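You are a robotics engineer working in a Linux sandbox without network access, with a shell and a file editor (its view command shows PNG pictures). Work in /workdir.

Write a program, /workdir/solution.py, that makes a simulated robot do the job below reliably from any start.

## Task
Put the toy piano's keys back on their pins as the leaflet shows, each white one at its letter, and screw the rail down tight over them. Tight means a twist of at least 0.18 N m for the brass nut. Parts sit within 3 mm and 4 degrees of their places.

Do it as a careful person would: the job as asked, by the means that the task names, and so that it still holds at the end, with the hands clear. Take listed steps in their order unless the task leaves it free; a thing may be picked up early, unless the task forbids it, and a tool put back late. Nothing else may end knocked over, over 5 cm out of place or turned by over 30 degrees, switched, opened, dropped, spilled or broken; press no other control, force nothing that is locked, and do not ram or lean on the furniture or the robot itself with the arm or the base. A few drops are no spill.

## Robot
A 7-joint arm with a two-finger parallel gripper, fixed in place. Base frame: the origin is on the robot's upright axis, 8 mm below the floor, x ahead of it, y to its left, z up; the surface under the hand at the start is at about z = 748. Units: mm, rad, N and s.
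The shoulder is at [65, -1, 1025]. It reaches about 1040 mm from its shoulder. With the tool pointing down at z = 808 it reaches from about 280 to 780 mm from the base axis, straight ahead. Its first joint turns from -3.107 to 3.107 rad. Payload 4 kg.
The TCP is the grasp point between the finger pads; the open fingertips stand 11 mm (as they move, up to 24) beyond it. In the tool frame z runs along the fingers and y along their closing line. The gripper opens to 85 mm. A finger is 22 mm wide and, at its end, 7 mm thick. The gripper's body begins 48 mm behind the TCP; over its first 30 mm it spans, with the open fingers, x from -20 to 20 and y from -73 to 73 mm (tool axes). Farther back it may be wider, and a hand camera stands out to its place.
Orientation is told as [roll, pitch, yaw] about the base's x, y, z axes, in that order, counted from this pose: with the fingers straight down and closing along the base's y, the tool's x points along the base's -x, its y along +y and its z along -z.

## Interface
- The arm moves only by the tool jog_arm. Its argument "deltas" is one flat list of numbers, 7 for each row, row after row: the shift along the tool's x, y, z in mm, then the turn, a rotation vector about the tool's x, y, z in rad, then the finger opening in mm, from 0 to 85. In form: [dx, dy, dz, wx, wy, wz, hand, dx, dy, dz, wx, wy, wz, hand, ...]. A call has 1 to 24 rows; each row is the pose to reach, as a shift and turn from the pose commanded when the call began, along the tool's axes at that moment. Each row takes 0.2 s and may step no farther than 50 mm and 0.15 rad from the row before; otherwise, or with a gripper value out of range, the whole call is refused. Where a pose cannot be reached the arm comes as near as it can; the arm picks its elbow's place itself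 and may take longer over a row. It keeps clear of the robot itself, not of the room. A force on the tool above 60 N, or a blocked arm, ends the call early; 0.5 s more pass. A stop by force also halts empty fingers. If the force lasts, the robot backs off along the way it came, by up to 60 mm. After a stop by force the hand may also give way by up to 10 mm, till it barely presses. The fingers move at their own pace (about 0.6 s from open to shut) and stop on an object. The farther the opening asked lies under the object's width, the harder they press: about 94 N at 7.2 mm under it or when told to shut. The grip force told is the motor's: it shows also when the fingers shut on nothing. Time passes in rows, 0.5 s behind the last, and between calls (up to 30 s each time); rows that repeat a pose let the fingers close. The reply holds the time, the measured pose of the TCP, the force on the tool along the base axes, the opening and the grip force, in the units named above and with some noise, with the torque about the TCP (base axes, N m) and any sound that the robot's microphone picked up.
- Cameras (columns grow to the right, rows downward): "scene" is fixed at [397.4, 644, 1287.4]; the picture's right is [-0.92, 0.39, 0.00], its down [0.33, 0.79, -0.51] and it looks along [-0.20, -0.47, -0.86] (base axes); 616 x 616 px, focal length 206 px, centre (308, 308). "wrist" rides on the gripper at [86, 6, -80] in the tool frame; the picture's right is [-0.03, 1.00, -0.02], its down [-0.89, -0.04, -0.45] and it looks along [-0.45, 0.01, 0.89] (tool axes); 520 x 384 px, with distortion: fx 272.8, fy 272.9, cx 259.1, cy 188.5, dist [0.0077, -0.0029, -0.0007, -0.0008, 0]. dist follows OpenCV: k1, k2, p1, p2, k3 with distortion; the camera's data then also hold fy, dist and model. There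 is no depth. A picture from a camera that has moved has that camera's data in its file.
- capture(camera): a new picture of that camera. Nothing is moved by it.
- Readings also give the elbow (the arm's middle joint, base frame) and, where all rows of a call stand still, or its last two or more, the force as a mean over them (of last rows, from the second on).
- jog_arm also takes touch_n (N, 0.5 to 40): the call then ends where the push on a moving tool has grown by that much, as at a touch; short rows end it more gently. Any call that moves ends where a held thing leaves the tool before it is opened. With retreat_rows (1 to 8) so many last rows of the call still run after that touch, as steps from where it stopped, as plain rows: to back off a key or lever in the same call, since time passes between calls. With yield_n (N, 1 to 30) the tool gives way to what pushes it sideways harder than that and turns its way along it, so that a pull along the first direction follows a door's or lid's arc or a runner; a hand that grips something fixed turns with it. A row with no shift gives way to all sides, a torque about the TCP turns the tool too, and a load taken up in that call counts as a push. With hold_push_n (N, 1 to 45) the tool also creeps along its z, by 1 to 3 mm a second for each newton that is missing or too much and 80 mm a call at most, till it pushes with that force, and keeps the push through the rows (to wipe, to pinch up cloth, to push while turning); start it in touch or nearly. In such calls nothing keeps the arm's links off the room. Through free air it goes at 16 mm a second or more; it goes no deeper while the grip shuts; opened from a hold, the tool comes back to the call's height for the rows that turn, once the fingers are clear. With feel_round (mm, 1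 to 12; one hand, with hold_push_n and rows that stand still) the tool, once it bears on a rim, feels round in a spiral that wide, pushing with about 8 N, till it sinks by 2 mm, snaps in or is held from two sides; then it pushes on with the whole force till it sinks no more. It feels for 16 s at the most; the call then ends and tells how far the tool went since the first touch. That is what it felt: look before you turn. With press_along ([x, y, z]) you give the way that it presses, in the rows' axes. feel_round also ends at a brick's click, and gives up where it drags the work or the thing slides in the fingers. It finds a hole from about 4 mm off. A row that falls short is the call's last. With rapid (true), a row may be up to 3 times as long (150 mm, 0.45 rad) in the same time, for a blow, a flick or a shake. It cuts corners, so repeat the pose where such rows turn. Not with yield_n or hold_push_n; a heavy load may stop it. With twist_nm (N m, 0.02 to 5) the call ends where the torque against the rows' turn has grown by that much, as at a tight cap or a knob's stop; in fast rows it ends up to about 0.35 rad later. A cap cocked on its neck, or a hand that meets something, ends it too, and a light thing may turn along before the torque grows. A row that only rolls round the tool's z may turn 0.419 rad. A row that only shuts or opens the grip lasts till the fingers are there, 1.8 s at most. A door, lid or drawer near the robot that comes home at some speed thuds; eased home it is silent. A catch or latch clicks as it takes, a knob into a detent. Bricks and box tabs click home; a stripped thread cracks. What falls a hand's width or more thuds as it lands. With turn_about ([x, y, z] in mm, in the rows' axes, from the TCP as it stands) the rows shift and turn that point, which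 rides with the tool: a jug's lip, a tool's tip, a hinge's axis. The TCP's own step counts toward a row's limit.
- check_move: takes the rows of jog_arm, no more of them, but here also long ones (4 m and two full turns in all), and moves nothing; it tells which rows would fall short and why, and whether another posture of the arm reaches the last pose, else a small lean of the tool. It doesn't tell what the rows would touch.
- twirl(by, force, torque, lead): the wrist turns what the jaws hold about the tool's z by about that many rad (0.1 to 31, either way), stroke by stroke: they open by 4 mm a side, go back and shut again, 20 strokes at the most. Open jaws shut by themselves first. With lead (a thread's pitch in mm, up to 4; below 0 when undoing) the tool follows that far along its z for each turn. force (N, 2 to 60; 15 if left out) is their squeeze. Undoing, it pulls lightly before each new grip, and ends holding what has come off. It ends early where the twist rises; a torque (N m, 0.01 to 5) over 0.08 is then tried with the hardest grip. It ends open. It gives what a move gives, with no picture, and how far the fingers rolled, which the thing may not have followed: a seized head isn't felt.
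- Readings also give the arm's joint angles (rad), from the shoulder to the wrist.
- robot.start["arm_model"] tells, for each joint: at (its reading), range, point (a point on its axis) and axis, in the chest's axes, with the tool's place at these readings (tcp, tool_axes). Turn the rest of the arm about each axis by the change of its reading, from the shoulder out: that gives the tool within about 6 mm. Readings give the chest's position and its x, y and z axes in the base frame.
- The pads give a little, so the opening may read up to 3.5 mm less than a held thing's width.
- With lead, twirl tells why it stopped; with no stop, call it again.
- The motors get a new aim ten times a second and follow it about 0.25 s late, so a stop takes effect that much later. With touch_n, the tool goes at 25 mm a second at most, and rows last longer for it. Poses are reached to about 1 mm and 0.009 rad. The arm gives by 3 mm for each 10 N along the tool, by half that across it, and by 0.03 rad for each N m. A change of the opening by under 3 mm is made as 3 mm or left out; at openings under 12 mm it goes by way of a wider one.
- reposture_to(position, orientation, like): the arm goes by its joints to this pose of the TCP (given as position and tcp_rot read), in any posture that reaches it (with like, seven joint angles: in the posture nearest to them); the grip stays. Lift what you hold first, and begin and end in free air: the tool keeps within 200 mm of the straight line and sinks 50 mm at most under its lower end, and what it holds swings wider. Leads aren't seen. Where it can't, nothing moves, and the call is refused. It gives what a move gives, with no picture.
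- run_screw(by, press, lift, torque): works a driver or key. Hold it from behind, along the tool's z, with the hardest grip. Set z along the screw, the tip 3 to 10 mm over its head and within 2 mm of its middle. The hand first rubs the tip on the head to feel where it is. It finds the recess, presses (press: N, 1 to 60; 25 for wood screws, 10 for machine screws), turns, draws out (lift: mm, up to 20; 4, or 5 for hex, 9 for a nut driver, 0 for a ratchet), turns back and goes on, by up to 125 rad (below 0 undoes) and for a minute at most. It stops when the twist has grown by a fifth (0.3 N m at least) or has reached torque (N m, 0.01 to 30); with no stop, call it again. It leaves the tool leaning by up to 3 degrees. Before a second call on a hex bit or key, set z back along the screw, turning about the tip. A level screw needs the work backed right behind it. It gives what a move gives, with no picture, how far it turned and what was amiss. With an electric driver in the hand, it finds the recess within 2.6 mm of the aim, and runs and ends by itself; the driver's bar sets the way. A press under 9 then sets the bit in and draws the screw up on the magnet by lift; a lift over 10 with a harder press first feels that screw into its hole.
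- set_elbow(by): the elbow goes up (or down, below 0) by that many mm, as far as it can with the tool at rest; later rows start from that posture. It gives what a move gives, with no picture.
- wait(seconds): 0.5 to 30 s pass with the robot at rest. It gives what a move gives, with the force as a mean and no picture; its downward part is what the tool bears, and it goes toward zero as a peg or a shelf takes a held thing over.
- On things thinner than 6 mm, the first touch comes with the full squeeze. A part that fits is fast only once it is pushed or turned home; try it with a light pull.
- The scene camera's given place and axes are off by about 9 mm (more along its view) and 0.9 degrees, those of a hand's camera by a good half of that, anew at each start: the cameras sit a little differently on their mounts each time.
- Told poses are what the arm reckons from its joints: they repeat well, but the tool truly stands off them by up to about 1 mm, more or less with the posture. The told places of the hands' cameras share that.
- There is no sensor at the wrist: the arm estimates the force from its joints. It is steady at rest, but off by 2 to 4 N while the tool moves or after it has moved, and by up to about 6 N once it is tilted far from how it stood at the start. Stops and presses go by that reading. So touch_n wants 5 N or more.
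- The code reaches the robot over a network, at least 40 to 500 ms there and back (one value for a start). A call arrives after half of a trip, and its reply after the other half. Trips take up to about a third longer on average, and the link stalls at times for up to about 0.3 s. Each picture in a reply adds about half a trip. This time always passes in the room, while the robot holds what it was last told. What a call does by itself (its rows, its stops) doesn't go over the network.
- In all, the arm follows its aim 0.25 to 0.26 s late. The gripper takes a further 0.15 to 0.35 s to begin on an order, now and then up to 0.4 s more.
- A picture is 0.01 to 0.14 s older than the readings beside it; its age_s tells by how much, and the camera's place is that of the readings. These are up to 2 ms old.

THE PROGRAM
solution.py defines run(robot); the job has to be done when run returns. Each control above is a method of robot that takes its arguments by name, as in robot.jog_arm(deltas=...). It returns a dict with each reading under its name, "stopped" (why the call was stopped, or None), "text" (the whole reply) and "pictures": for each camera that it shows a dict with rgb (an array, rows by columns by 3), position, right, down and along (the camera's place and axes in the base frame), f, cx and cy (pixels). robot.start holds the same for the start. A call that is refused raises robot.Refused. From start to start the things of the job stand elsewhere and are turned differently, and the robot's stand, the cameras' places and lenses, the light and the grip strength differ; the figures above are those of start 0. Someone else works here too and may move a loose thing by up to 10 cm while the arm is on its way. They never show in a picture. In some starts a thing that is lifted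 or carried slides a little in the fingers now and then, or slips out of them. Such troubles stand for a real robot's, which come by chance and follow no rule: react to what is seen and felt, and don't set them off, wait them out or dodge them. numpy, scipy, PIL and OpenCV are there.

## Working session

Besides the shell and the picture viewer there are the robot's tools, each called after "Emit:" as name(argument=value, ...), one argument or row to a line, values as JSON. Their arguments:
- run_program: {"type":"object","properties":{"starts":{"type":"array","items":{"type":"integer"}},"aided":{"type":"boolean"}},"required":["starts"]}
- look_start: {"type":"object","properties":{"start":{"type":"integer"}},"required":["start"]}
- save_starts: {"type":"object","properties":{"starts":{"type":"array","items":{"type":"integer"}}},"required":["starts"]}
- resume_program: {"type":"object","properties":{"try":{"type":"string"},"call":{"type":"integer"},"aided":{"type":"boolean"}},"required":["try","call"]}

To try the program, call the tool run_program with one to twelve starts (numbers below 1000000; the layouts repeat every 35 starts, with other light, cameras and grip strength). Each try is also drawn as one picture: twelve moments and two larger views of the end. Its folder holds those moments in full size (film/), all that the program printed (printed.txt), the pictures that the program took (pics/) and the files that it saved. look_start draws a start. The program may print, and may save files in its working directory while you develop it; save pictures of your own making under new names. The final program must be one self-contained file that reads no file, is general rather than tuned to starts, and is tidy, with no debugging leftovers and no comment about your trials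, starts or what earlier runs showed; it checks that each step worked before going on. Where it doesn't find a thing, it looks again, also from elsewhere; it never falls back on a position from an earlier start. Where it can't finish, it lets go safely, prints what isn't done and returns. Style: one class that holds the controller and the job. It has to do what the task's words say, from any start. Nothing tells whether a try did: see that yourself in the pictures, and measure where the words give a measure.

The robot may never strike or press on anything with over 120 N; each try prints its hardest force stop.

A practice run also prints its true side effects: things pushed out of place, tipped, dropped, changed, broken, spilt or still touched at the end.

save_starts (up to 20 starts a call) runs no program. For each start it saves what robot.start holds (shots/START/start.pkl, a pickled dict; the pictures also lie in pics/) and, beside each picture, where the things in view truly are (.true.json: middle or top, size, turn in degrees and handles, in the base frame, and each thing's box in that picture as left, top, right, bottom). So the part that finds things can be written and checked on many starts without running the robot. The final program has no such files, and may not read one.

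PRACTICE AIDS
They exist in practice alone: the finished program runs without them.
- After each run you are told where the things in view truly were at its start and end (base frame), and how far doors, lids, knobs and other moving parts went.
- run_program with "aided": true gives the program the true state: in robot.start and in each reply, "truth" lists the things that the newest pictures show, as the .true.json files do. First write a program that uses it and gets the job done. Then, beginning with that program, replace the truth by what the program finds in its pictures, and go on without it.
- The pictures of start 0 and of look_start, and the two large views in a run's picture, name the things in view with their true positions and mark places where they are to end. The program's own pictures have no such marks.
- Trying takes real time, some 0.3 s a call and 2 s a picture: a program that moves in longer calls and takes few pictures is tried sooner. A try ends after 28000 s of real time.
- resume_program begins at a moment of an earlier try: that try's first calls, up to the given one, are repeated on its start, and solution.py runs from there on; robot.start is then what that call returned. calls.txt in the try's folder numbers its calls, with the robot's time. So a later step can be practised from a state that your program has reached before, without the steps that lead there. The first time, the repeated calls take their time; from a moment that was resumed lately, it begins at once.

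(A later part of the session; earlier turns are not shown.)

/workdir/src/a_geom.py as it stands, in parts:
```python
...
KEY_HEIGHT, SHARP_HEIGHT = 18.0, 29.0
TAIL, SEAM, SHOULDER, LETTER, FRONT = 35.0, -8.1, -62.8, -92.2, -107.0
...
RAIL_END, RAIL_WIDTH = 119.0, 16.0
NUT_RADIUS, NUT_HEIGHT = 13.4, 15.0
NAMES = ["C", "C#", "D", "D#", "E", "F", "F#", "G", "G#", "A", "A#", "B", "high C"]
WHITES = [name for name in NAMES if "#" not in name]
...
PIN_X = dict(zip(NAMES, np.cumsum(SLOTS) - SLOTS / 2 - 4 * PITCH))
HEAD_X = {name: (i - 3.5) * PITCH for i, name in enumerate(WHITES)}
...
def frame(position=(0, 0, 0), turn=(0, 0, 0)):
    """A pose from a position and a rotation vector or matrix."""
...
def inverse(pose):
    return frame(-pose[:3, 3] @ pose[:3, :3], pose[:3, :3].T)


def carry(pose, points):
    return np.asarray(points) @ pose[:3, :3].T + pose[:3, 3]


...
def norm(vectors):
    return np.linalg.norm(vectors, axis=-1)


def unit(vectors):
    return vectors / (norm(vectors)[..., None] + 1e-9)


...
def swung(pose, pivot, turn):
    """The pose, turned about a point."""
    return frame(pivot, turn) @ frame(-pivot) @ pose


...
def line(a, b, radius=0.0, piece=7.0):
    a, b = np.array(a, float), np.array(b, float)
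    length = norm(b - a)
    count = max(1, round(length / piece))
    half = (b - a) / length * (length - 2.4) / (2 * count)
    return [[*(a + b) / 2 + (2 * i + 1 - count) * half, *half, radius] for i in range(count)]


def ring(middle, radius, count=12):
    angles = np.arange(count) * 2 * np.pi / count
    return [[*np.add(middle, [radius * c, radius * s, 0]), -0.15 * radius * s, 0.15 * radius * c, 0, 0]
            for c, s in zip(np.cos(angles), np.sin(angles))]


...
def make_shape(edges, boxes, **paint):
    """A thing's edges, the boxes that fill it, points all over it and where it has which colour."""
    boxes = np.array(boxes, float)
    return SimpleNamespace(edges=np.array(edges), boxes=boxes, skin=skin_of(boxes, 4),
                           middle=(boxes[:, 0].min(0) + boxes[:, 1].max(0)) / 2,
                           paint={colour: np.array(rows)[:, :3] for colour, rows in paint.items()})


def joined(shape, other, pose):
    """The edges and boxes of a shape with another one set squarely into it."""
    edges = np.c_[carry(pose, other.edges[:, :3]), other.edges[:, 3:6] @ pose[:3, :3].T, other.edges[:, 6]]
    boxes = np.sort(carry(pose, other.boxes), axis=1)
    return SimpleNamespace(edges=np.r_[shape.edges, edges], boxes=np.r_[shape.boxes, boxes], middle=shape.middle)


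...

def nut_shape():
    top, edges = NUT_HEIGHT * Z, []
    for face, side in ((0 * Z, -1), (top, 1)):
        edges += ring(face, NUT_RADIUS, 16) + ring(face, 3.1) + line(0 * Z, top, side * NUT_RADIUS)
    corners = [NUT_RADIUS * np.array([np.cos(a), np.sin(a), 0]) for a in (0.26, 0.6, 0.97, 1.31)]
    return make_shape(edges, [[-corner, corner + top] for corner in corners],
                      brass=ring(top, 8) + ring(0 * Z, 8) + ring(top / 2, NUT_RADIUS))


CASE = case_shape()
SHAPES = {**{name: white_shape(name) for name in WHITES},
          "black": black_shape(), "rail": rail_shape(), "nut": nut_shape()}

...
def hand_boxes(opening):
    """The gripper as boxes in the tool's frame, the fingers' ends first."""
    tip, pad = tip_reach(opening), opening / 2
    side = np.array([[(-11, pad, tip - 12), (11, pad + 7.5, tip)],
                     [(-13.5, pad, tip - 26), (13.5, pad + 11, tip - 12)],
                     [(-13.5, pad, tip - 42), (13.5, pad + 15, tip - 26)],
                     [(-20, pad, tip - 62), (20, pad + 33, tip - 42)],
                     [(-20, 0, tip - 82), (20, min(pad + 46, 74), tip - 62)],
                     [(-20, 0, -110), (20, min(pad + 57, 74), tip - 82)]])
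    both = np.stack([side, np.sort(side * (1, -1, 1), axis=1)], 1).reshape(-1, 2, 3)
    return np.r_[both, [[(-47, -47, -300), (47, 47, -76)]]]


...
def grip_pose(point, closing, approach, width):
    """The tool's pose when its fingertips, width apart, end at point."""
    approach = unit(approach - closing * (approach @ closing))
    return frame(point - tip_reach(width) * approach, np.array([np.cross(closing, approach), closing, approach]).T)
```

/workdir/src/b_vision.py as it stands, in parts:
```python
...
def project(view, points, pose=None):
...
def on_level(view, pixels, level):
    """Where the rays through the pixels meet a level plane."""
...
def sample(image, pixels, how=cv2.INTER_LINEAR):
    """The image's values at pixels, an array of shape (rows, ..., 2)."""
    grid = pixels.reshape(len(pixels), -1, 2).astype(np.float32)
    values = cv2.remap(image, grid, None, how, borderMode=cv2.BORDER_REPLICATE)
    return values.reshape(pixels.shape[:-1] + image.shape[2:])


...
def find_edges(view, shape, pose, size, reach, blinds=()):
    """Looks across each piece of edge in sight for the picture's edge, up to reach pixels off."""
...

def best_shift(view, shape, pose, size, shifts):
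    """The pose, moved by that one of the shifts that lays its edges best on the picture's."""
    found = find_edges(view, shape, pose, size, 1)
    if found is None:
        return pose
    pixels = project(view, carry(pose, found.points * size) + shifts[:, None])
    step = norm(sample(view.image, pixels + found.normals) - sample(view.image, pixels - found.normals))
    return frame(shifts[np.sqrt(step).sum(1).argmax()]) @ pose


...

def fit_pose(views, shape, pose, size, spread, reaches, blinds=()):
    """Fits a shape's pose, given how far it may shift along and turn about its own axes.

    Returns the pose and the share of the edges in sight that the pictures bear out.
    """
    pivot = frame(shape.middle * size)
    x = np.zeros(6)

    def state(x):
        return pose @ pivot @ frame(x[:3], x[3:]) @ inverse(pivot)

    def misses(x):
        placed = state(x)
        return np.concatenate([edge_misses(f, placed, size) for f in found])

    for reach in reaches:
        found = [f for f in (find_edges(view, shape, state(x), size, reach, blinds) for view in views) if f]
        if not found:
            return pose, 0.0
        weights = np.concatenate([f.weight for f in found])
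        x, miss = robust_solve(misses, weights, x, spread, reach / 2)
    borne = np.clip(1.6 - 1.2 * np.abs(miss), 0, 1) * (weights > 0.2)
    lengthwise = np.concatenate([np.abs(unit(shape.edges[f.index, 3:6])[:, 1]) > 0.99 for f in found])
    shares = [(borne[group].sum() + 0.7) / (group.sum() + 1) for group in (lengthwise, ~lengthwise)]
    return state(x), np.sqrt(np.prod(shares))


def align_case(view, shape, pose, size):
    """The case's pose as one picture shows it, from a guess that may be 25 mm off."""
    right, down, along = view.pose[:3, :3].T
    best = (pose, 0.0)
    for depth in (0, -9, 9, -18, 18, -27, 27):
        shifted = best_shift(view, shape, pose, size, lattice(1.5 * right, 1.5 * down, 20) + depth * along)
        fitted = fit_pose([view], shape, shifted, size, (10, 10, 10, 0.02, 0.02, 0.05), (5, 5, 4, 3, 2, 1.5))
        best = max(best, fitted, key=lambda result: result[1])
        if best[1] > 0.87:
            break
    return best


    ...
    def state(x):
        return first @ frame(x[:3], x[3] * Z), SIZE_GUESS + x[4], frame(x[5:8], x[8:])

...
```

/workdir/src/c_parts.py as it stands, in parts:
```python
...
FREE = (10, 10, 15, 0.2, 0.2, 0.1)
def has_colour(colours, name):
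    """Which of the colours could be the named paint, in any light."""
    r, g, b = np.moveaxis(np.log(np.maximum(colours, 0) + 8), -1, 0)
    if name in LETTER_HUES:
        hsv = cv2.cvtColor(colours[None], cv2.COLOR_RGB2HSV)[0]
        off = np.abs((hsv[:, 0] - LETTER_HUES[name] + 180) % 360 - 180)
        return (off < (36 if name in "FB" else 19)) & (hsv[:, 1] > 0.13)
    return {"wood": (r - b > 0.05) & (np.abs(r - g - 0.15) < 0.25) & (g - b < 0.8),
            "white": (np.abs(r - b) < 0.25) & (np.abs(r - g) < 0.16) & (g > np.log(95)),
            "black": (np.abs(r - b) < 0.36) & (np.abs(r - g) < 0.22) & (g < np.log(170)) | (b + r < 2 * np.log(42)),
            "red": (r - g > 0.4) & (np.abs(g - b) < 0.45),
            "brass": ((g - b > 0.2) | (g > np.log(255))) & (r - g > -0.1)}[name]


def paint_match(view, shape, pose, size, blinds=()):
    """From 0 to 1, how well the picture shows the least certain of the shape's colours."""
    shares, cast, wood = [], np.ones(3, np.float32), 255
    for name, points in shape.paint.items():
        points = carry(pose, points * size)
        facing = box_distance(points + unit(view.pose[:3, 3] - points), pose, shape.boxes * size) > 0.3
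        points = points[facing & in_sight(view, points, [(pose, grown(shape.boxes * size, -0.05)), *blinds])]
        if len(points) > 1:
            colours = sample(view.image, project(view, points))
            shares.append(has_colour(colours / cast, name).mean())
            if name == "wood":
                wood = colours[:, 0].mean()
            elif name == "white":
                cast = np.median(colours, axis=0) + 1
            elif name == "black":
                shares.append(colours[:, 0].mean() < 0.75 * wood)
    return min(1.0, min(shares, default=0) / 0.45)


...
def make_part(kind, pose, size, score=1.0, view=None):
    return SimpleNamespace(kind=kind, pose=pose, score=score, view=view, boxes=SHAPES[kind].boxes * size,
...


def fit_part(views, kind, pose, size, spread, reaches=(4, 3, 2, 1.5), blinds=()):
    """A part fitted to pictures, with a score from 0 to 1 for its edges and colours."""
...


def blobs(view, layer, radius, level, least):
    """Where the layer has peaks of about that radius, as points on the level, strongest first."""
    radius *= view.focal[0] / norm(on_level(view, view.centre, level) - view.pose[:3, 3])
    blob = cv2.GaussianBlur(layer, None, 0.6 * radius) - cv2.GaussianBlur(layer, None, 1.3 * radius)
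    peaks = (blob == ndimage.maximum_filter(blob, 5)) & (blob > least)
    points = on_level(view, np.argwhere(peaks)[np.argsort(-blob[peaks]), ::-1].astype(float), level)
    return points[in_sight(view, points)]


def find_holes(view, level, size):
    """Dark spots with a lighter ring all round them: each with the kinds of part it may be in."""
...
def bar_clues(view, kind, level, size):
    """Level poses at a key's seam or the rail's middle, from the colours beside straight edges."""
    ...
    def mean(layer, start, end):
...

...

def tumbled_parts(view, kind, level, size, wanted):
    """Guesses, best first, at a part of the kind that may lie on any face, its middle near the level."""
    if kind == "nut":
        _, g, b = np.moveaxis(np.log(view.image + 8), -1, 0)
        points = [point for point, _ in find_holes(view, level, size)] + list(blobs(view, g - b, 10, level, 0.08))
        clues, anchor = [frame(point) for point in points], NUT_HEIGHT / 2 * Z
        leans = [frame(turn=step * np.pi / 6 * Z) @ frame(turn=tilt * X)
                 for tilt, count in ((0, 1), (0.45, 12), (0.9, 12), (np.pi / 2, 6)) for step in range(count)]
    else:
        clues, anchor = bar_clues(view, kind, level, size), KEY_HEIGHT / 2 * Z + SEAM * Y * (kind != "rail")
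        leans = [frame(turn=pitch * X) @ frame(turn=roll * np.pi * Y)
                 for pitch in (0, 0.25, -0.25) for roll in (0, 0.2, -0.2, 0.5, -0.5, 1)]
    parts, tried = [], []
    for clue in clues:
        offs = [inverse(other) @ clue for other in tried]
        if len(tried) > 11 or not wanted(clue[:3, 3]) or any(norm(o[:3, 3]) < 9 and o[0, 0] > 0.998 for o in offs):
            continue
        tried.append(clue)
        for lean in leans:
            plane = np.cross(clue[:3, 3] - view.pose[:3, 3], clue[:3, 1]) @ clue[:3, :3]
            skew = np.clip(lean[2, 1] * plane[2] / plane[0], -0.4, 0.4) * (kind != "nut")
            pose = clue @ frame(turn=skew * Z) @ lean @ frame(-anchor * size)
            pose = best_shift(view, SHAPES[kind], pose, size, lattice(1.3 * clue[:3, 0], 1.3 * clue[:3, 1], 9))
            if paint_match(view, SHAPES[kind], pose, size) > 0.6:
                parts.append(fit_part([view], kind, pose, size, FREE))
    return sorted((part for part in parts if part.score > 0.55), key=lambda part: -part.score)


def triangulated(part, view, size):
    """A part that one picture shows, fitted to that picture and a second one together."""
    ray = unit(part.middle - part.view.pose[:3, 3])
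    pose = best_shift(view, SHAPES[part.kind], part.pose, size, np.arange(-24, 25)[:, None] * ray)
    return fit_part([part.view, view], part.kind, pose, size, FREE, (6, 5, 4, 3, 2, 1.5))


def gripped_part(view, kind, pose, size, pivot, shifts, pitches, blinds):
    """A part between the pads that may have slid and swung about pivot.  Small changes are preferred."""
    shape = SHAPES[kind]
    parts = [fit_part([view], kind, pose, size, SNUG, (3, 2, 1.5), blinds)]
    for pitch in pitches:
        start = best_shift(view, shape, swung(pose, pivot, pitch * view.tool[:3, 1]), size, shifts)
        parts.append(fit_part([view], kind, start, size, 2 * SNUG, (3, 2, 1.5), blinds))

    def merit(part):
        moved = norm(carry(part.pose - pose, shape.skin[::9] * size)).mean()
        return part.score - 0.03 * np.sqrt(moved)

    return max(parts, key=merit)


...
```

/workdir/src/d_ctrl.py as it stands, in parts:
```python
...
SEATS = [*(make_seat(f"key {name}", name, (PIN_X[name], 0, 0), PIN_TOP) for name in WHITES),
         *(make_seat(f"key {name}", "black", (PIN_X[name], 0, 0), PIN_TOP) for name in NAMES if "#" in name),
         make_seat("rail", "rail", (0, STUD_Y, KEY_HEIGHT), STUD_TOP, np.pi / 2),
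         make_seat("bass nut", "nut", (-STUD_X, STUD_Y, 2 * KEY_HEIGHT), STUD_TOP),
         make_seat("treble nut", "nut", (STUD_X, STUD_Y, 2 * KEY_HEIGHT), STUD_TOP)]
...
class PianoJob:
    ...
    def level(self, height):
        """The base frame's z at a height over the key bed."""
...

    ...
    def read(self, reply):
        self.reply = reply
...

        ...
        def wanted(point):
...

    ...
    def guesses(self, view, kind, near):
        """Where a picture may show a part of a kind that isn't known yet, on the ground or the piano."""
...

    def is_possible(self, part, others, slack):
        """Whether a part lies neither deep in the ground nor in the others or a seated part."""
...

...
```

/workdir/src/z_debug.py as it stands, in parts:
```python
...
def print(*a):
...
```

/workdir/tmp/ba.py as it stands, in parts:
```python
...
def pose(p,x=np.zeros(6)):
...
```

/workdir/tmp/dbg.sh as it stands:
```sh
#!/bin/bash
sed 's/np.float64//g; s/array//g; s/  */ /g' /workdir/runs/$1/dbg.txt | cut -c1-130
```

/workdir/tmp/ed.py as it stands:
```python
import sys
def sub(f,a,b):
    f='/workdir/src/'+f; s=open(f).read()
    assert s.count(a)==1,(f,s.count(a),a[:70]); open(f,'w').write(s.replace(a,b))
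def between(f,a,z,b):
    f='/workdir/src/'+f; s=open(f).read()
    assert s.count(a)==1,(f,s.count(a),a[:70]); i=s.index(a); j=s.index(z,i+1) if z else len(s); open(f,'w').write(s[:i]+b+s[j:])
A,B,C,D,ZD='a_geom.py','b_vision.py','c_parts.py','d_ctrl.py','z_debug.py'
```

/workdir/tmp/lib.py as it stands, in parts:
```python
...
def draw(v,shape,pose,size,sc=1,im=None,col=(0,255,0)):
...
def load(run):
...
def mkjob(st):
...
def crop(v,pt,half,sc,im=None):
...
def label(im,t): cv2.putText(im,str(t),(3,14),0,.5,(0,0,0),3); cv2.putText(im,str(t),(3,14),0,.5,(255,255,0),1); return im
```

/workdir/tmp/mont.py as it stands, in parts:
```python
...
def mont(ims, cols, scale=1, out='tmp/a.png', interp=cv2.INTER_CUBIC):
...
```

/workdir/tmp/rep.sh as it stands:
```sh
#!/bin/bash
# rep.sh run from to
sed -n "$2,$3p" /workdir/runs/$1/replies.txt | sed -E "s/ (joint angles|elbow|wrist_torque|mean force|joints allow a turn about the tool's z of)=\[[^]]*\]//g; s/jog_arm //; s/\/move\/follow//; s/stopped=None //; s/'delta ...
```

```bash
cd /workdir && cat > tmp/t7.py <<'EOF'
exec(open('tmp/lib.py').read())
ims=[]
for run,i,k in (('012_start0',22,'D'),('013_start1',25,'E'),('013_start1',37,'G'),('014_start5',22,'D'),('014_start7',20,'D'),('014_start7',25,'E'),('014_start12',65,'E'),('014_start12',35,'C')):
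    V,st=load(run); v=V[i]; w=np.ptp(SHAPES[k].boxes[0,:,0])
    t=min(v.l['truth'],key=lambda t:norm(t['centre']-carry(v.tool,25*Z)))
    y=min((-37,-29,-46,-22),key=lambda y:abs(-36-y-carry(inverse(v.tool),t['centre'])[0]))
    p=v.tool@inverse(grip_pose(np.array((0,y,11.5))*st.size,X,-Z,w*st.size))
    p=fit_pose([v],SHAPES[k],p,st.size,(2,2,.01,1e-4,1e-4,.02),(6,4,3,2))[0]
    ims.append(label(crop(v,carry(v.tool,[14,0,25]),(100,370),2.5,draw(v,SHAPES[k],p,st.size,2.5,col=(255,0,0))),run[4:]+f' {i}'))
    im0=v.image; out=[]
    for g in (1,2.2):
        v.image=255*(im0/255)**g
        f=find_edges(v,SHAPES[k],p,st.size,3); E=SHAPES[k].edges[f.index]
        m=(abs(E[:,4])>1)&(E[:,2]==18)&(E[:,1]>0)&(abs(E[:,0])>4)
        o=(f.pixels-project(v,carry(p,f.points*st.size)))@unit(project(v,carry(p,X))-project(v,p[:3,3]))*np.sign(E[:,0])
        out.append(o[m].mean().round(2))
    print(run,i,round(st.size,3),t['size'],t['tilt'],t['foot_top_z'],out)
mont(ims,8,0.85)
EOF
python3 tmp/t7.py
```

```text
012_start0 22 0.973 [22.0, 138.0, 17.0] 1 [823.0, 841.0] [np.float64(-0.25), np.float64(-0.47)]
013_start1 25 0.98 [22.0, 139.0, 18.0] 1 [817.0, 836.0] [np.float64(0.39), np.float64(0.11)]
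013_start1 37 0.98 [22.0, 139.0, 18.0] 5 [815.0, 835.0] [np.float64(-0.49), np.float64(-0.68)]
014_start5 22 0.953 [21.0, 136.0, 17.0] 2 [802.0, 821.0] [np.float64(0.01), np.float64(-0.19)]
014_start7 20 0.971 [22.0, 138.0, 18.0] 1 [809.0, 827.0] [np.float64(-0.1), np.float64(-0.08)]
014_start7 25 0.971 [22.0, 138.0, 18.0] 1 [809.0, 827.0] [np.float64(0.2), np.float64(0.03)]
014_start12 65 0.962 [22.0, 137.0, 17.0] 1 [810.0, 829.0] [np.float64(-0.05), np.float64(-0.2)]
014_start12 35 0.962 [22.0, 137.0, 17.0] 1 [811.0, 829.0] [np.float64(0.02), np.float64(-0.17)]
```

View /workdir/tmp/a.png

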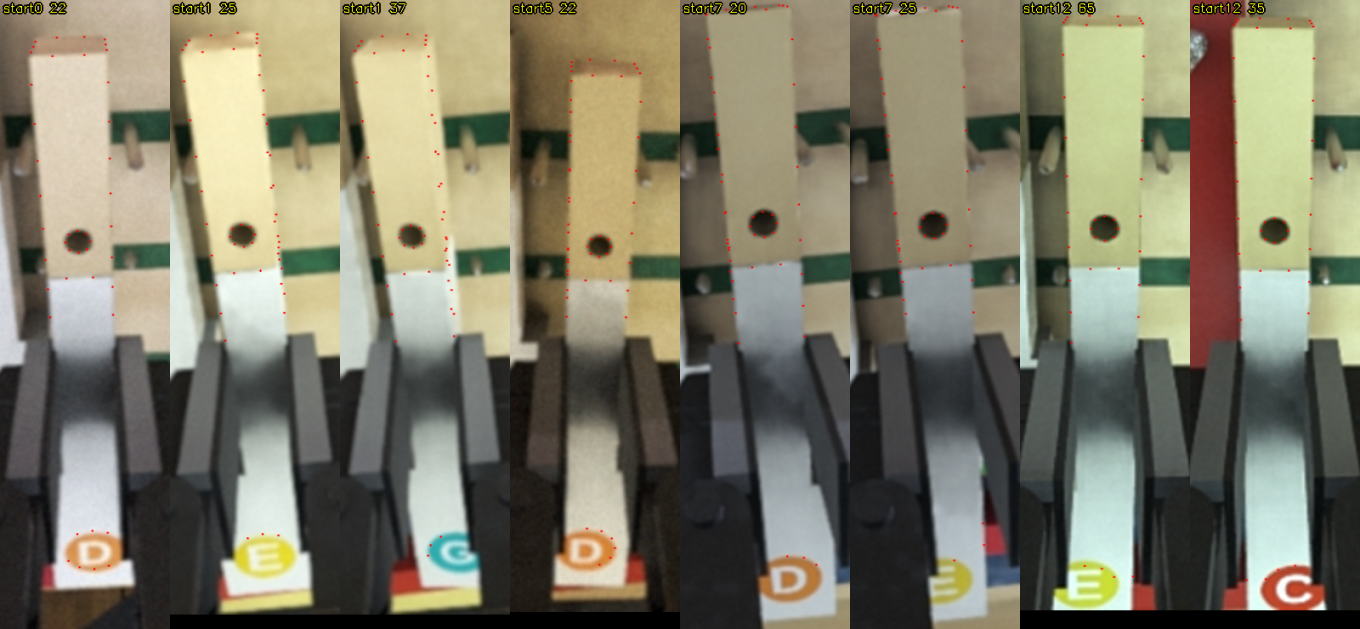

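```bash
cd /workdir && python3 - <<'EOF'
exec(open('/workdir/tmp/ed.py').read())
sub(A,'''[(-20, 0, tip - 82), (20, min(pad + 46, 74), tip - 62)],
                     [(-20, 0, -110), (20, min(pad + 57, 74), tip - 82)]])''','''[(-20, pad, tip - 82), (20, min(pad + 46, 74), tip - 62)],
                     [(-20, 0, -110), (20, min(pad + 57, 74), tip - 82)],
                     [(-20, 0, -110), (20, pad, -48)]])''')
EOF
cat > tmp/t8.py <<'EOF'
exec(open('tmp/lib.py').read())
ims=[]
for run in ('014_start5','014_start7','014_start12'):
    V,st=load(run); I=[i for i,v in enumerate(V) if 'target' in v.l]
    for i in I[::3]:
        t=V[i].l['target']; m=np.array(t['centre'])
        if t['name'][:2]=='bl' and len(ims)>6: continue
        for k in (0,1): ims.append(label(crop(V[i+k],m,(110,110),3.5 if t['name'][:2]=='br' else 1.3),f"{run[9:]}:{i+k} {t['tilt']}"))
mont(ims,6)
EOF
python3 tmp/t8.py
```

```text
(no output)
```

View /workdir/tmp/a.png

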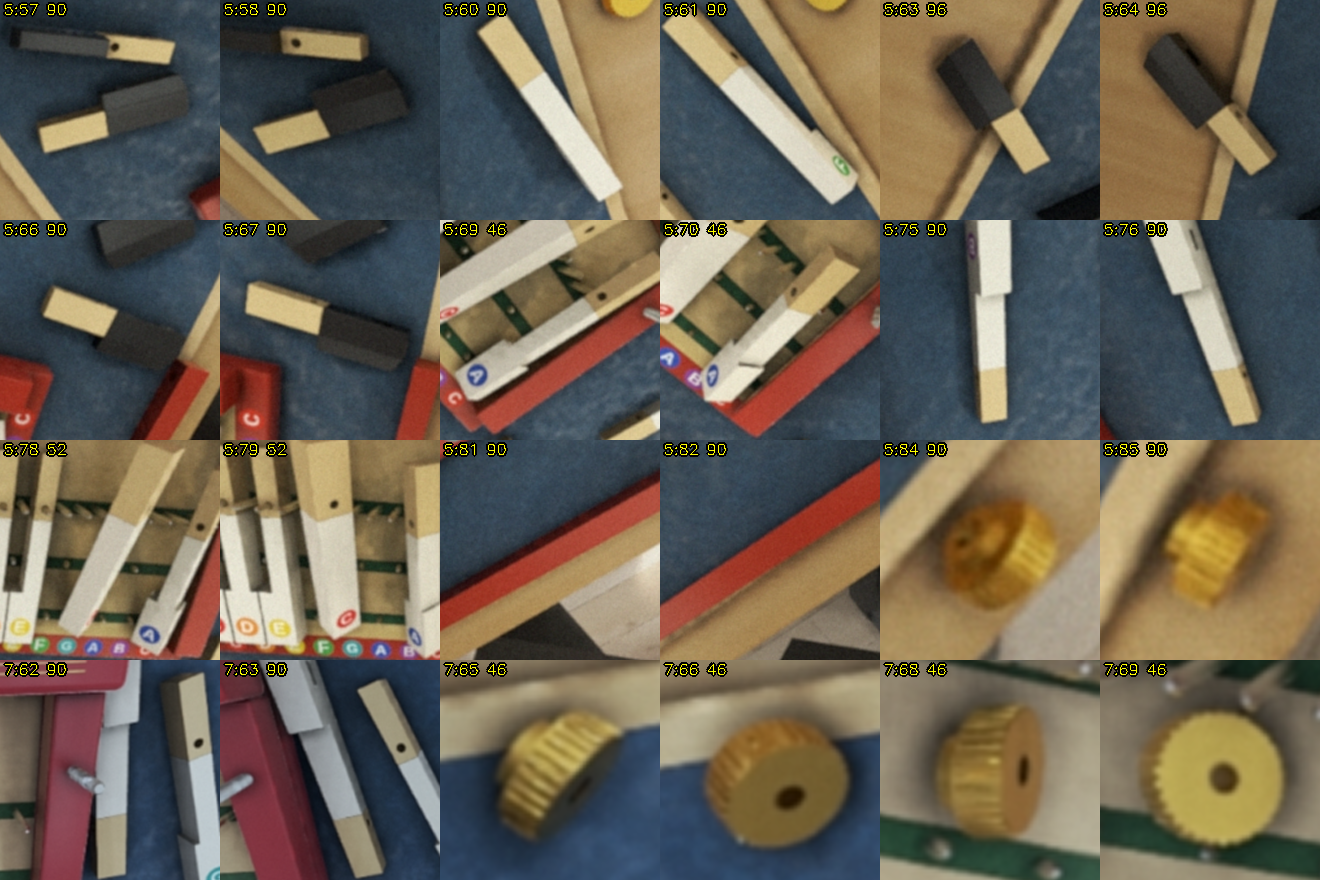

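```bash
cd /workdir && python3 - <<'EOF'
exec(open('/workdir/tmp/ed.py').read())
sub(A,'NUT_RADIUS, NUT_HEIGHT = 13.4, 15.0','NUT_RADIUS, NUT_HEIGHT = 13.4, 15.0\nCOLLAR_RADIUS, COLLAR_HEIGHT = 8.0, 5.0')
between(A,'def nut_shape():','''

CASE = case''','''def nut_shape():
    """A knurled head on a narrower collar."""
    neck, top = COLLAR_HEIGHT * Z, NUT_HEIGHT * Z
    edges = ring(0 * Z, 3.1) + ring(top, 3.1) + ring(0 * Z, COLLAR_RADIUS) + ring(neck, NUT_RADIUS, 16) + ring(top, NUT_RADIUS, 16)
    boxes = []
    for low, high, radius in ((0 * Z, neck, COLLAR_RADIUS), (neck, top, NUT_RADIUS)):
        edges += line(low, high, radius, 4) + line(low, high, -radius, 4)
        corners = [radius * np.array([np.cos(a), np.sin(a), 0]) for a in (0.26, 0.6, 0.97, 1.31)]
        boxes += [[low - corner, high + corner] for corner in corners]
    return make_shape(edges, boxes, brass=ring(top, 8) + ring(0 * Z, 5.5) + ring((neck + top) / 2, NUT_RADIUS))
''')
EOF
cat > tmp/t9.py <<'EOF'
exec(open('tmp/lib.py').read())
for run in ('014_start5','014_start7','014_start12'):
    V,st=load(run); I=[i for i,v in enumerate(V) if 'target' in v.l]
    for i in I[::3]:
        t=V[i].l['target']; m=np.array(t['centre'])
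        if t['name'][:2]!='br': continue
        j=mkjob(st); views=V[i:i+2]; parts=[]
        for view,other in (views,views[::-1]):
            parts+=[triangulated(p,other,j.size) for p in j.guesses(view,'nut',lambda p:norm((p-m)[:2])<50)[:12]]
        b=max(parts,key=lambda p:p.score); print(run,i,t['tilt'],round(b.score,2),b.middle-m,np.degrees(np.arccos(b.pose[2,2])).round())
        r=[]
        for COLLAR_RADIUS in (7.5,8,8.5,9):
            for COLLAR_HEIGHT in (4.5,5,5.5):
                r.append(fit_pose(views,nut_shape(),b.pose,j.size,FREE,(3,2,1.5))[1])
        print(np.array(r)); COLLAR_RADIUS,COLLAR_HEIGHT=8,5
EOF
python3 tmp/t9.py; python3 tmp/t6.py | tail -2
```

```text
014_start5 84 90 0.71 [ 0.69 -0.25 -1.65] 82.0
[0.65 0.69 0.69 0.66 0.7  0.69 0.67 0.68 0.65 0.62 0.64 0.63]
014_start7 65 46 0.73 [-0.39  4.34 -6.53] 47.0
[0.71 0.74 0.72 0.7  0.73 0.7  0.69 0.71 0.68 0.68 0.67 0.67]
014_start7 68 46 0.84 [-1.38 -0.54  0.49] 47.0
[0.79 0.82 0.84 0.8  0.83 0.86 0.81 0.83 0.85 0.8  0.83 0.84]
014_start7 0.2 15C .86/.91 e(-1.2,.5,-1) p-.1| 20D .91/.95 e(-.6,-.7,-0) p-.0| 25E .87/.87 e(-1.7,-.7,-0) p.0|
014_start12 0.2 15C .70/.93 e(-.1,-.5,1) p3.4| 35C .95/.95 e(.0,.3,-0) p.0| 40D .65/.93 e(-1.7,-1.9,8) p-5.3| 60D .95/.95 e(-.7,.3,0) p-.1| 65E .78/.89 e(-1.2,1.7,-1) p-.0|
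```

```bash
cd /workdir && sed -i 's/COLLAR_RADIUS, COLLAR_HEIGHT = 8.0, 5.0/COLLAR_RADIUS, COLLAR_HEIGHT = 8.0, 5.3/' src/a_geom.py && cat > tmp/t10.py <<'EOF'
exec(open('tmp/lib.py').read())
from multiprocessing import Pool
cases=[]
WK={('014_start5',60):'F',('014_start5',69):'A',('014_start5',75):'B',('014_start5',78):'high C',('014_start7',62):'B'}
R={r:load(r) for r in ('014_start5','014_start7','014_start12','012_start0','013_start2','013_start1')}
for run in list(R)[:3]:
    V,st=R[run]; I=[i for i,v in enumerate(V) if 'target' in v.l]
    for i in I[::3]:
        t=V[i].l['target']; k={'bl':'black','st':'rail','br':'nut'}.get(t['name'][:2]) or WK.get((run,i))
        if k is None: k='A' if t['centre'][0]>700 else 'B' if t['centre'][0]<250 else 'high C'
        cases.append((run,[i,i+1,i+2],k,np.array(t['centre']),3,t['tilt']))
cases+=[('014_start5',[69,70,71],k,np.array([430,320,780.]),3,None) for k in ('black','nut','G')]+[('014_start5',[78,79,80],k,np.array([394,361,789.]),3,None) for k in ('nut','F','rail')]
V,st=R['013_start2']; I=[i for i,v in enumerate(V) if 'examine' in v.l['tag']]
for i in I[::2][:1]: cases.append(('013_start2',[i,i+1],'nut',np.array([348,641,796.]),14,180))
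for i in I[::2][6:14]: cases.append(('013_start2',[i,i+1],'nut',(carry(V[i].tool,[20,0,110])+carry(V[i+1].tool,[20,0,110]))/2,14,None))
V,st=R['012_start0']; I=[i for i,v in enumerate(V) if 'examine' in v.l['tag']]
for i in I[::2][:12:2]: cases.append(('012_start0',[i,i+1],'black',(carry(V[i].tool,[20,0,110])+carry(V[i+1].tool,[20,0,110]))/2,9,None))
def job_of(c):
    j=mkjob(R[c[0]][1])
    for s in SEATS[:c[4]]: j.piano=joined(j.piano,SHAPES[s.kind],s.pose)
    j.todo=SEATS[c[4]:]; return j
def work(c):
    cv2.setNumThreads(1)
    run,I,k,m,n,tilt=c; j=job_of(c); views=[R[run][0][i] for i in I]; parts=[]
    for view,other in (views[:2],views[1::-1]):
        parts+=[triangulated(p,other,j.size) for p in j.guesses(view,k,lambda p:norm((p-m)[:2])<50)[:16]]
    return [fit_pose(views,SHAPES[k],p.pose,j.size,FREE,(4,3,2,1.5))[0] for p in parts]
if __name__=='__main__' and len(sys.argv)>1:
    t0=time.time(); pickle.dump(Pool(2).map(work,cases,1),open('tmp/cands.pkl','wb')); print(len(cases),time.time()-t0)
EOF
cat > tmp/t11.py <<'EOF'
exec(open('tmp/t10.py').read())
P=pickle.load(open('tmp/cands.pkl','rb'))
def feats(views,k,pose,j):
    sh=SHAPES[k]; bl=[(j.case,j.piano.boxes*j.size)]
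    F=[f for f in (find_edges(v,sh,pose,j.size,1.5,bl) for v in views) if f]
    if not F: return [0]*4
    out=[]
    L=np.concatenate([np.abs(unit(sh.edges[f.index,3:6])[:,1])>.99 for f in F])
    def sc(b): return np.sqrt(np.prod([(b[g].sum()+.7)/(g.sum()+1) for g in (L,~L)])) if k!='nut' else b.mean()
    s=np.concatenate([f.shift for f in F]); w=np.concatenate([f.weight for f in F]); near=np.clip(1.6-1.2*abs(s),0,1)
    out+=[sc(near*(w>.2)),sc(near*w)]
    F=[f for f in (find_edges(v,sh,pose,j.size,3,bl) for v in views) if f]
    s=np.concatenate([f.shift for f in F]); w=np.concatenate([f.weight for f in F]); out.append(sc(np.clip(1.6-1.2*abs(s),0,1)*w))
    col=np.mean([paint_match(v,sh,pose,j.size,bl) for v in views])
    return [o*(.5+.5*col) for o in out]+[col]
for c,poses in zip(cases,P):
    run,I,k,m,n,tilt=c; j=job_of(c); views=[R[run][0][i] for i in I]
    parts=[p for p in (make_part(k,p,j.size) for p in poses) if j.is_possible(p,[],3)]
    ok=[tilt is not None and norm(p.middle-m)<3.5 and abs(np.degrees(np.arccos(np.clip(p.pose[2,2],-1,1)))-tilt)<9 for p in parts]
    f=np.array([feats(views,k,p.pose,j) for p in parts]).reshape(-1,4); ok=np.array(ok,bool)
    g=lambda a:' '.join(f'{100*x:.0f}' for x in a.max(0)[:3]) if len(a) else '-'
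    print(run[9:],I[0],k,tilt,'T',g(f[ok]),'F',g(f[~ok]),end=' | ')
EOF
export OMP_NUM_THREADS=1; timeout 560 python3 tmp/t10.py go && python3 tmp/t11.py
```

```text
38 89.35757637023926
5 57 black 90 T 75 67 65 F 72 63 62 | 5 60 F 90 T 77 77 76 F 63 62 61 | 5 63 black 96 T 87 83 82 F 76 71 69 | 5 66 black 90 T 83 75 75 F 73 63 62 | 5 69 A 46 T 84 83 83 F 51 48 46 | 5 72 black 90 T - F 41 36 34 | 5 75 B 90 T 86 85 83 F - | 5 78 high C 52 T - F 49 44 42 | 5 81 rail 90 T 82 80 78 F 71 67 63 | 5 84 nut 90 T - F 63 55 50 | 7 50 black 90 T 78 72 72 F 66 60 60 | 7 53 black 90 T 68 58 51 F 62 54 50 | 7 56 black 90 T 74 69 68 F 59 56 54 | 7 59 black 90 T 73 67 64 F 61 55 52 | 7 62 B 90 T 84 82 81 F 67 63 59 | 7 65 nut 46 T 48 44 41 F 56 49 45 | 7 68 nut 46 T 85 84 84 F 62 60 59 | 5 69 black None T - F 42 36 34 | 5 69 nut None T - F 55 46 42 | 5 69 G None T - F 57 52 51 | 5 78 nut None T - F 59 53 51 | 5 78 F None T - F 53 47 45 | 5 78 rail None T - F - | 2 104 nut 180 T - F 61 61 56 | 2 117 nut None T - F 62 56 53 | 2 119 nut None T - F - | 2 134 nut None T - F 69 62 62 | 2 138 nut None T - F 62 57 55 | 2 142 nut None T - F 75 71 71 | 2 144 nut None T - F 52 39 39 | 2 146 nut None T - F 70 63 59 | 2 148 nut None T - F 52 36 36 | 0 63 black None T - F 57 51 49 | 0 67 black None T - F 61 54 52 | 0 72 black None T - F 57 48 48 | 0 76 black None T - F 60 50 49 | 0 101 black None T - F 61 50 49 | 0 105 black None T - F 46 40 36 | 
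```

```bash
cd /workdir && python3 - <<'EOF'
exec(open('/workdir/tmp/ed.py').read())
between(B,'def best_shift(','def fit_pose(','''def best_shift(views, shape, pose, size, shifts):
    """The pose, moved by that one of the shifts that lays its edges best on the pictures', and how well."""
    merit, count = np.zeros(len(shifts)), 1
    for found in filter(None, (find_edges(view, shape, pose, size, 1) for view in views)):
        image, pixels = found.view.image, project(found.view, carry(pose, found.points * size) + shifts[:, None])
        step = norm(sample(image, pixels + found.normals) - sample(image, pixels - found.normals))
        merit, count = merit + np.sqrt(step).sum(1), count + len(found.index)
    return frame(shifts[merit.argmax()]) @ pose, merit.max() / count


def lattice(count, *vectors):
    """All shifts by up to count steps of each of the vectors, either way."""
    steps = np.indices([2 * count + 1] * len(vectors)).reshape(len(vectors), -1).T - count
    return steps @ np.array(vectors)


''')
sub(B,"shifted = best_shift(view, shape, pose, size, lattice(1.5 * right, 1.5 * down, 20) + depth * along)","shifted, _ = best_shift([view], shape, pose, size, lattice(20, 1.5 * right, 1.5 * down) + depth * along)")
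sub(B,'''    shares = [(borne[group].sum() + 0.7) / (group.sum() + 1) for group in (lengthwise, ~lengthwise)]
    return state(x), np.sqrt(np.prod(shares))''','''    groups = (lengthwise, ~lengthwise) if lengthwise.mean() > 0.25 else (np.ones_like(lengthwise),) * 2
    return state(x), np.sqrt(np.prod([(borne[group].sum() + 0.7) / (group.sum() + 1) for group in groups]))''')
sub(A,'''    return make_shape(edges, boxes, brass=ring(top, 8) + ring(0 * Z, 5.5) + ring((neck + top) / 2, NUT_RADIUS))''','''    return make_shape(edges, boxes, knurl=ring((neck + top) / 2, NUT_RADIUS), brass=ring(top, 6) + ring(0 * Z, 6),
                      hole=ring(top, 1) + ring(0 * Z, 1))''')
sub(C,'''    return {"wood": (r - b''','''    brass = ((g - b > 0.2) | (g > np.log(255))) & (r - g > -0.1)
    return {"wood": (r - b''')
sub(C,'''            "brass": ((g - b > 0.2) | (g > np.log(255))) & (r - g > -0.1)}[name]''','''            "brass": brass, "knurl": brass, "hole": g < np.log(200)}[name]''')
between(C,'    shares, cast, wood =','    for name, points in','    shares, cast, light = [], np.ones(3, np.float32), 255\n')
between(C,'''            if name == "wood":''','    return min(1.0, min(shares','''            if name in ("black", "hole"):
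                shares.append(colours[:, 0].mean() < 0.8 * light)
            if name == "white":
                cast = np.median(colours, axis=0) + 1
            light = colours[:, 0].mean()
''')
between(C,'def tumbled_parts(','def gripped_part(','''def tumbled_parts(view, kind, level, size, wanted):
    """Guesses, best first, at a part of the kind that may lie on any face, its middle near the level."""
    shape = SHAPES[kind]
    if kind == "nut":
        _, g, b = np.moveaxis(np.log(view.image + 8), -1, 0)
        holes = [point for point, kinds in find_holes(view, level, size) if "nut" in kinds]
        clues, anchor = [frame(point) for point in [*holes, *blobs(view, g - b, 10, level, 0.05)]], shape.middle
        leans = [frame(turn=step * np.pi / 8 * Z) @ frame(turn=tilt * X)
                 for tilt, count in ((0, 1), (0.8, 16), (np.pi / 2, 16), (2.6, 16), (np.pi, 1)) for step in range(count)]
    else:
        clues, anchor = bar_clues(view, kind, level, size), KEY_HEIGHT / 2 * Z + SEAM * Y * (kind != "rail")
        leans = [frame(turn=pitch * X) @ frame(turn=step * np.pi / 4 * Y) for pitch in (0, 0.25, -0.25) for step in range(8)]
    parts, tried = [], []
    for clue in clues:
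        offs = [inverse(other) @ clue for other in tried]
        if len(tried) > 11 or not wanted(clue[:3, 3]) or any(norm(o[:3, 3]) < 9 and o[0, 0] > 0.998 for o in offs):
            continue
        tried.append(clue)
        plane, starts = np.cross(clue[:3, 3] - view.pose[:3, 3], clue[:3, 1]) @ clue[:3, :3], []
        for lean in leans:
            skew = np.clip(lean[2, 1] * plane[2] / plane[0], -0.4, 0.4) * (kind != "nut")
            pose = clue @ frame(turn=skew * Z) @ lean @ frame(-anchor * size)
            starts.append(best_shift([view], shape, pose, size, lattice(9, *1.3 * clue[:3, :2].T)))
        for pose, _ in sorted(starts, key=lambda start: -start[1])[:12]:
            if paint_match(view, shape, pose, size) > 0.6:
                parts.append(fit_part([view], kind, pose, size, FREE))
    return ranked(part for part in parts if part.score > 0.5)


def triangulated(guesses, views, size, blinds):
    """Guesses from single pictures, fitted to all the pictures together and then varied, best first."""
    def refit(kind, pose, shifts):
        pose, _ = best_shift(views, SHAPES[kind], pose, size, shifts)
        return fit_part(views, kind, pose, size, FREE, (5, 4, 3, 2, 1.5), blinds)

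    parts = ranked(refit(guess.kind, guess.pose, lattice(30, unit(guess.middle - guess.view.pose[:3, 3])))
                   for guess in guesses)
    for rank in (0, 3, 0)[:len(parts) // 2]:
        part = parts[rank]
        turns = [0.3 * Y, 0.7 * Y, 0.3 * X, 0.7 * X, 3 * X] if part.kind == "nut" else [0.3 * Y, 0.7 * Y, 0.12 * X, 1.57 * Y]
        parts = ranked(parts + [refit(part.kind, swung(part.pose, part.middle, side * part.pose[:3, :3] @ turn),
                                      lattice(4, *1.5 * np.eye(3))) for turn in turns for side in (1, -1)])
    return parts


''')
sub(C,"start = best_shift(view, shape, swung(","start, _ = best_shift([view], shape, swung(")
sub(C,'''def blobs(''','''def ranked(parts):
    return sorted(parts, key=lambda part: -part.score)


def blobs(''')
EOF
cat > tmp/t11.py <<'EOF'
exec(open('tmp/t10.py').read().split('def work')[0])
def work(c):
    cv2.setNumThreads(1); t0=time.time()
    run,I,k,m,n,tilt=c; j=job_of(c); views=[R[run][0][i] for i in I]
    G=[p for v in views for p in j.guesses(v,k,lambda p:norm((p-m)[:2])<60)[:10]]
    P=[p for p in triangulated(G,views,j.size,[(j.case,j.piano.boxes*j.size)]) if j.is_possible(p,[],3)]
    s=f"{run[9:]}:{I[0]} {k} {tilt}:"
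    if P: p=P[0]; s+=f" {p.score:.2f}"+(f" e{norm(p.middle-m):.0f} {np.degrees(np.arccos(np.clip(p.pose[2,2],-1,1))):.0f}" if tilt else '')
    return s
t0=time.time(); print(' | '.join(Pool(2).map(work,cases,1)),time.time()-t0)
print([(t['name'][:2],t.get('tilt')) for t in R['014_start12'][0][-7].l['truth']],R['014_start12'][0][-1].l['tag'])
EOF
export OMP_NUM_THREADS=1; timeout 560 python3 tmp/t11.py
```

```text
5:57 black 90: 0.75 e1 91 | 5:60 F 90: 0.77 e1 89 | 5:63 black 96: 0.86 e1 96 | 5:66 black 90: 0.83 e0 88 | 5:69 A 46: 0.85 e1 48 | 5:72 black 90: 0.86 e74 88 | 5:75 B 90: 0.86 e1 91 | 5:78 high C 52: 0.83 e0 129 | 5:81 rail 90: 0.82 e1 89 | 5:84 nut 90: 0.60 e7 99 | 7:50 black 90: 0.79 e1 88 | 7:53 black 90: 0.69 e3 90 | 7:56 black 90: 0.75 e1 90 | 7:59 black 90: 0.73 e2 90 | 7:62 B 90: 0.86 e1 89 | 7:65 nut 46: 0.82 e1 47 | 7:68 nut 46: 0.88 e1 46 | 5:69 black None: 0.42 | 5:69 nut None: 0.61 | 5:69 G None: 0.80 | 5:78 nut None: 0.64 | 5:78 F None: 0.68 | 5:78 rail None: | 2:104 nut 180: 0.82 e1 177 | 2:117 nut None: 0.52 | 2:119 nut None: 0.44 | 2:134 nut None: 0.68 | 2:138 nut None: 0.71 | 2:142 nut None: 0.72 | 2:144 nut None: 0.55 | 2:146 nut None: 0.71 | 2:148 nut None: 0.49 | 0:63 black None: 0.63 | 0:67 black None: 0.51 | 0:72 black None: 0.56 | 0:76 black None: 0.59 | 0:101 black None: 0.58 | 0:105 black None: 0.58 114.89187169075012
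[] run/experiment/look/look_from/snap
```

```bash
cd /workdir && tmp/dbg.sh 014_start12 | tail -3; tmp/rep.sh 014_start12 366 368; python3 - <<'EOF'
exec(open('tmp/lib.py').read())
V,st=load('014_start12')
print([(round(v.l['clock']),len(v.l['truth'] or [])) for v in V[-12:]])
print([(t['name'][:2],t.get('tilt')) for t in V[-8].l['truth']])
mont([label(v.image.astype(np.uint8),i) for i,v in enumerate(V)][-10:-6],4,0.55)
EOF
```

```text
black pick 0.86 [ 159.4 -158. -17.5] [0.01 0.02] cost 0.3 free 11.9 [ 0. -27.9 35.27] t 513.9
nut pick 0.91 [ 282.4 -132. -18.2] [0. 0.02] cost 0.0 free 5.5 [-0. 0. 28.16] t 531.8
sb the fingers didn't get round it
366 experiment/pick/feel {(6,[0.14,-0.3,25.77,-0.0,0.0,0.0,41.02]),'touch_n': 10.0} -> stopped=stopped in row 6: the force on the tool changed by as much as was asked clock=536.4 [517.5,84.2,779.9] [-0.019,0.003,-2.877] force=[0.0
367 experiment/pick/feel {(2,[-0.89,-0.29,5.42,-0.0,0.0,0.0,41.02]),'touch_n': 10.0} -> clock=537.5 [517.2,86.3,779.2] [-0.026,0.014,-2.883] force=[-1.2,-0.8,7.7] opening=41.6 gf=1.3
368 run/experiment/pick {(2,[0.0,-0.0,-50.0,0.0,0.0,0.0,41.02])} -> clock=538.6 [515.9,83.7,824.7] [-0.021,0.014,-2.885] force=[-0.8,-0.4,-1.9] opening=41.3 gf=0.1
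[(472, 16), (494, 16), (514, 0), (532, 0), (545, 0), (547, 0), (550, 0), (555, 0), (557, 0), (559, 0), (566, 0), (570, 0)]
[]
```

View /workdir/tmp/a.png

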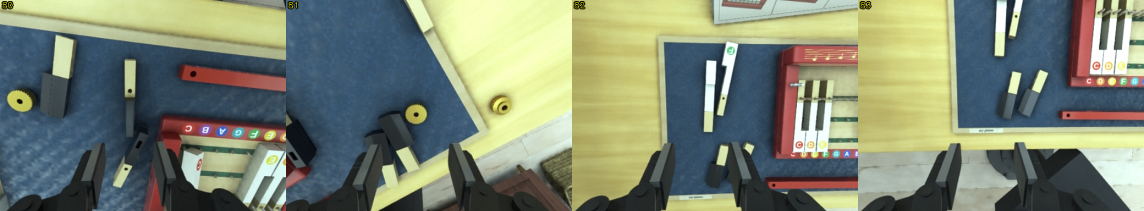

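```bash
cd /workdir && cat > tmp/t9.py <<'EOF'
exec(open('tmp/lib.py').read())
ims=[]
def rect(v,p,s):
    ys,xs=np.meshgrid(np.arange(-110,40,1/6),np.arange(-18,18,1/6))
    im=sample(v.image,project(v,carry(p,np.dstack([xs,ys,0*xs])*s)),cv2.INTER_CUBIC); im=np.clip(255*(np.maximum(im,0)/255)**.7,0,255).astype(np.uint8)
    for y in range(-110,40,10): cv2.putText(im,str(y),((y+110)*6,10),0,.35,(255,0,0)); im[:20,(y+110)*6]=255
    im[108,::6]=(255,0,0); return im
V,st=load('014_start12'); j=mkjob(st); v=V[80]; m=on_level(v,np.array([240,290.]),j.level(-5))
P=[p for p in j.guesses(v,'black',lambda p:norm((p-m)[:2])<40) if p.pose[2,2]<-.7]; print([round(p.score,2) for p in P[:3]]); ims.append(rect(v,P[0].pose,j.size))
V,st=load('014_start5'); j=mkjob(st); views=V[75:78]; m=np.array(V[75].l['target']['centre'])
G=[p for v in views for p in j.guesses(v,'B',lambda p:norm((p-m)[:2])<60)[:10]]
ims.append(rect(V[76],triangulated(G,views,j.size,[])[0].pose,j.size)); print(HEAD_X['B']-PIN_X['B'])
mont(ims,1)
EOF
python3 tmp/t9.py
```

```text
[np.float64(0.91), np.float64(0.9), np.float64(0.9)]
-5.035714285714249
```

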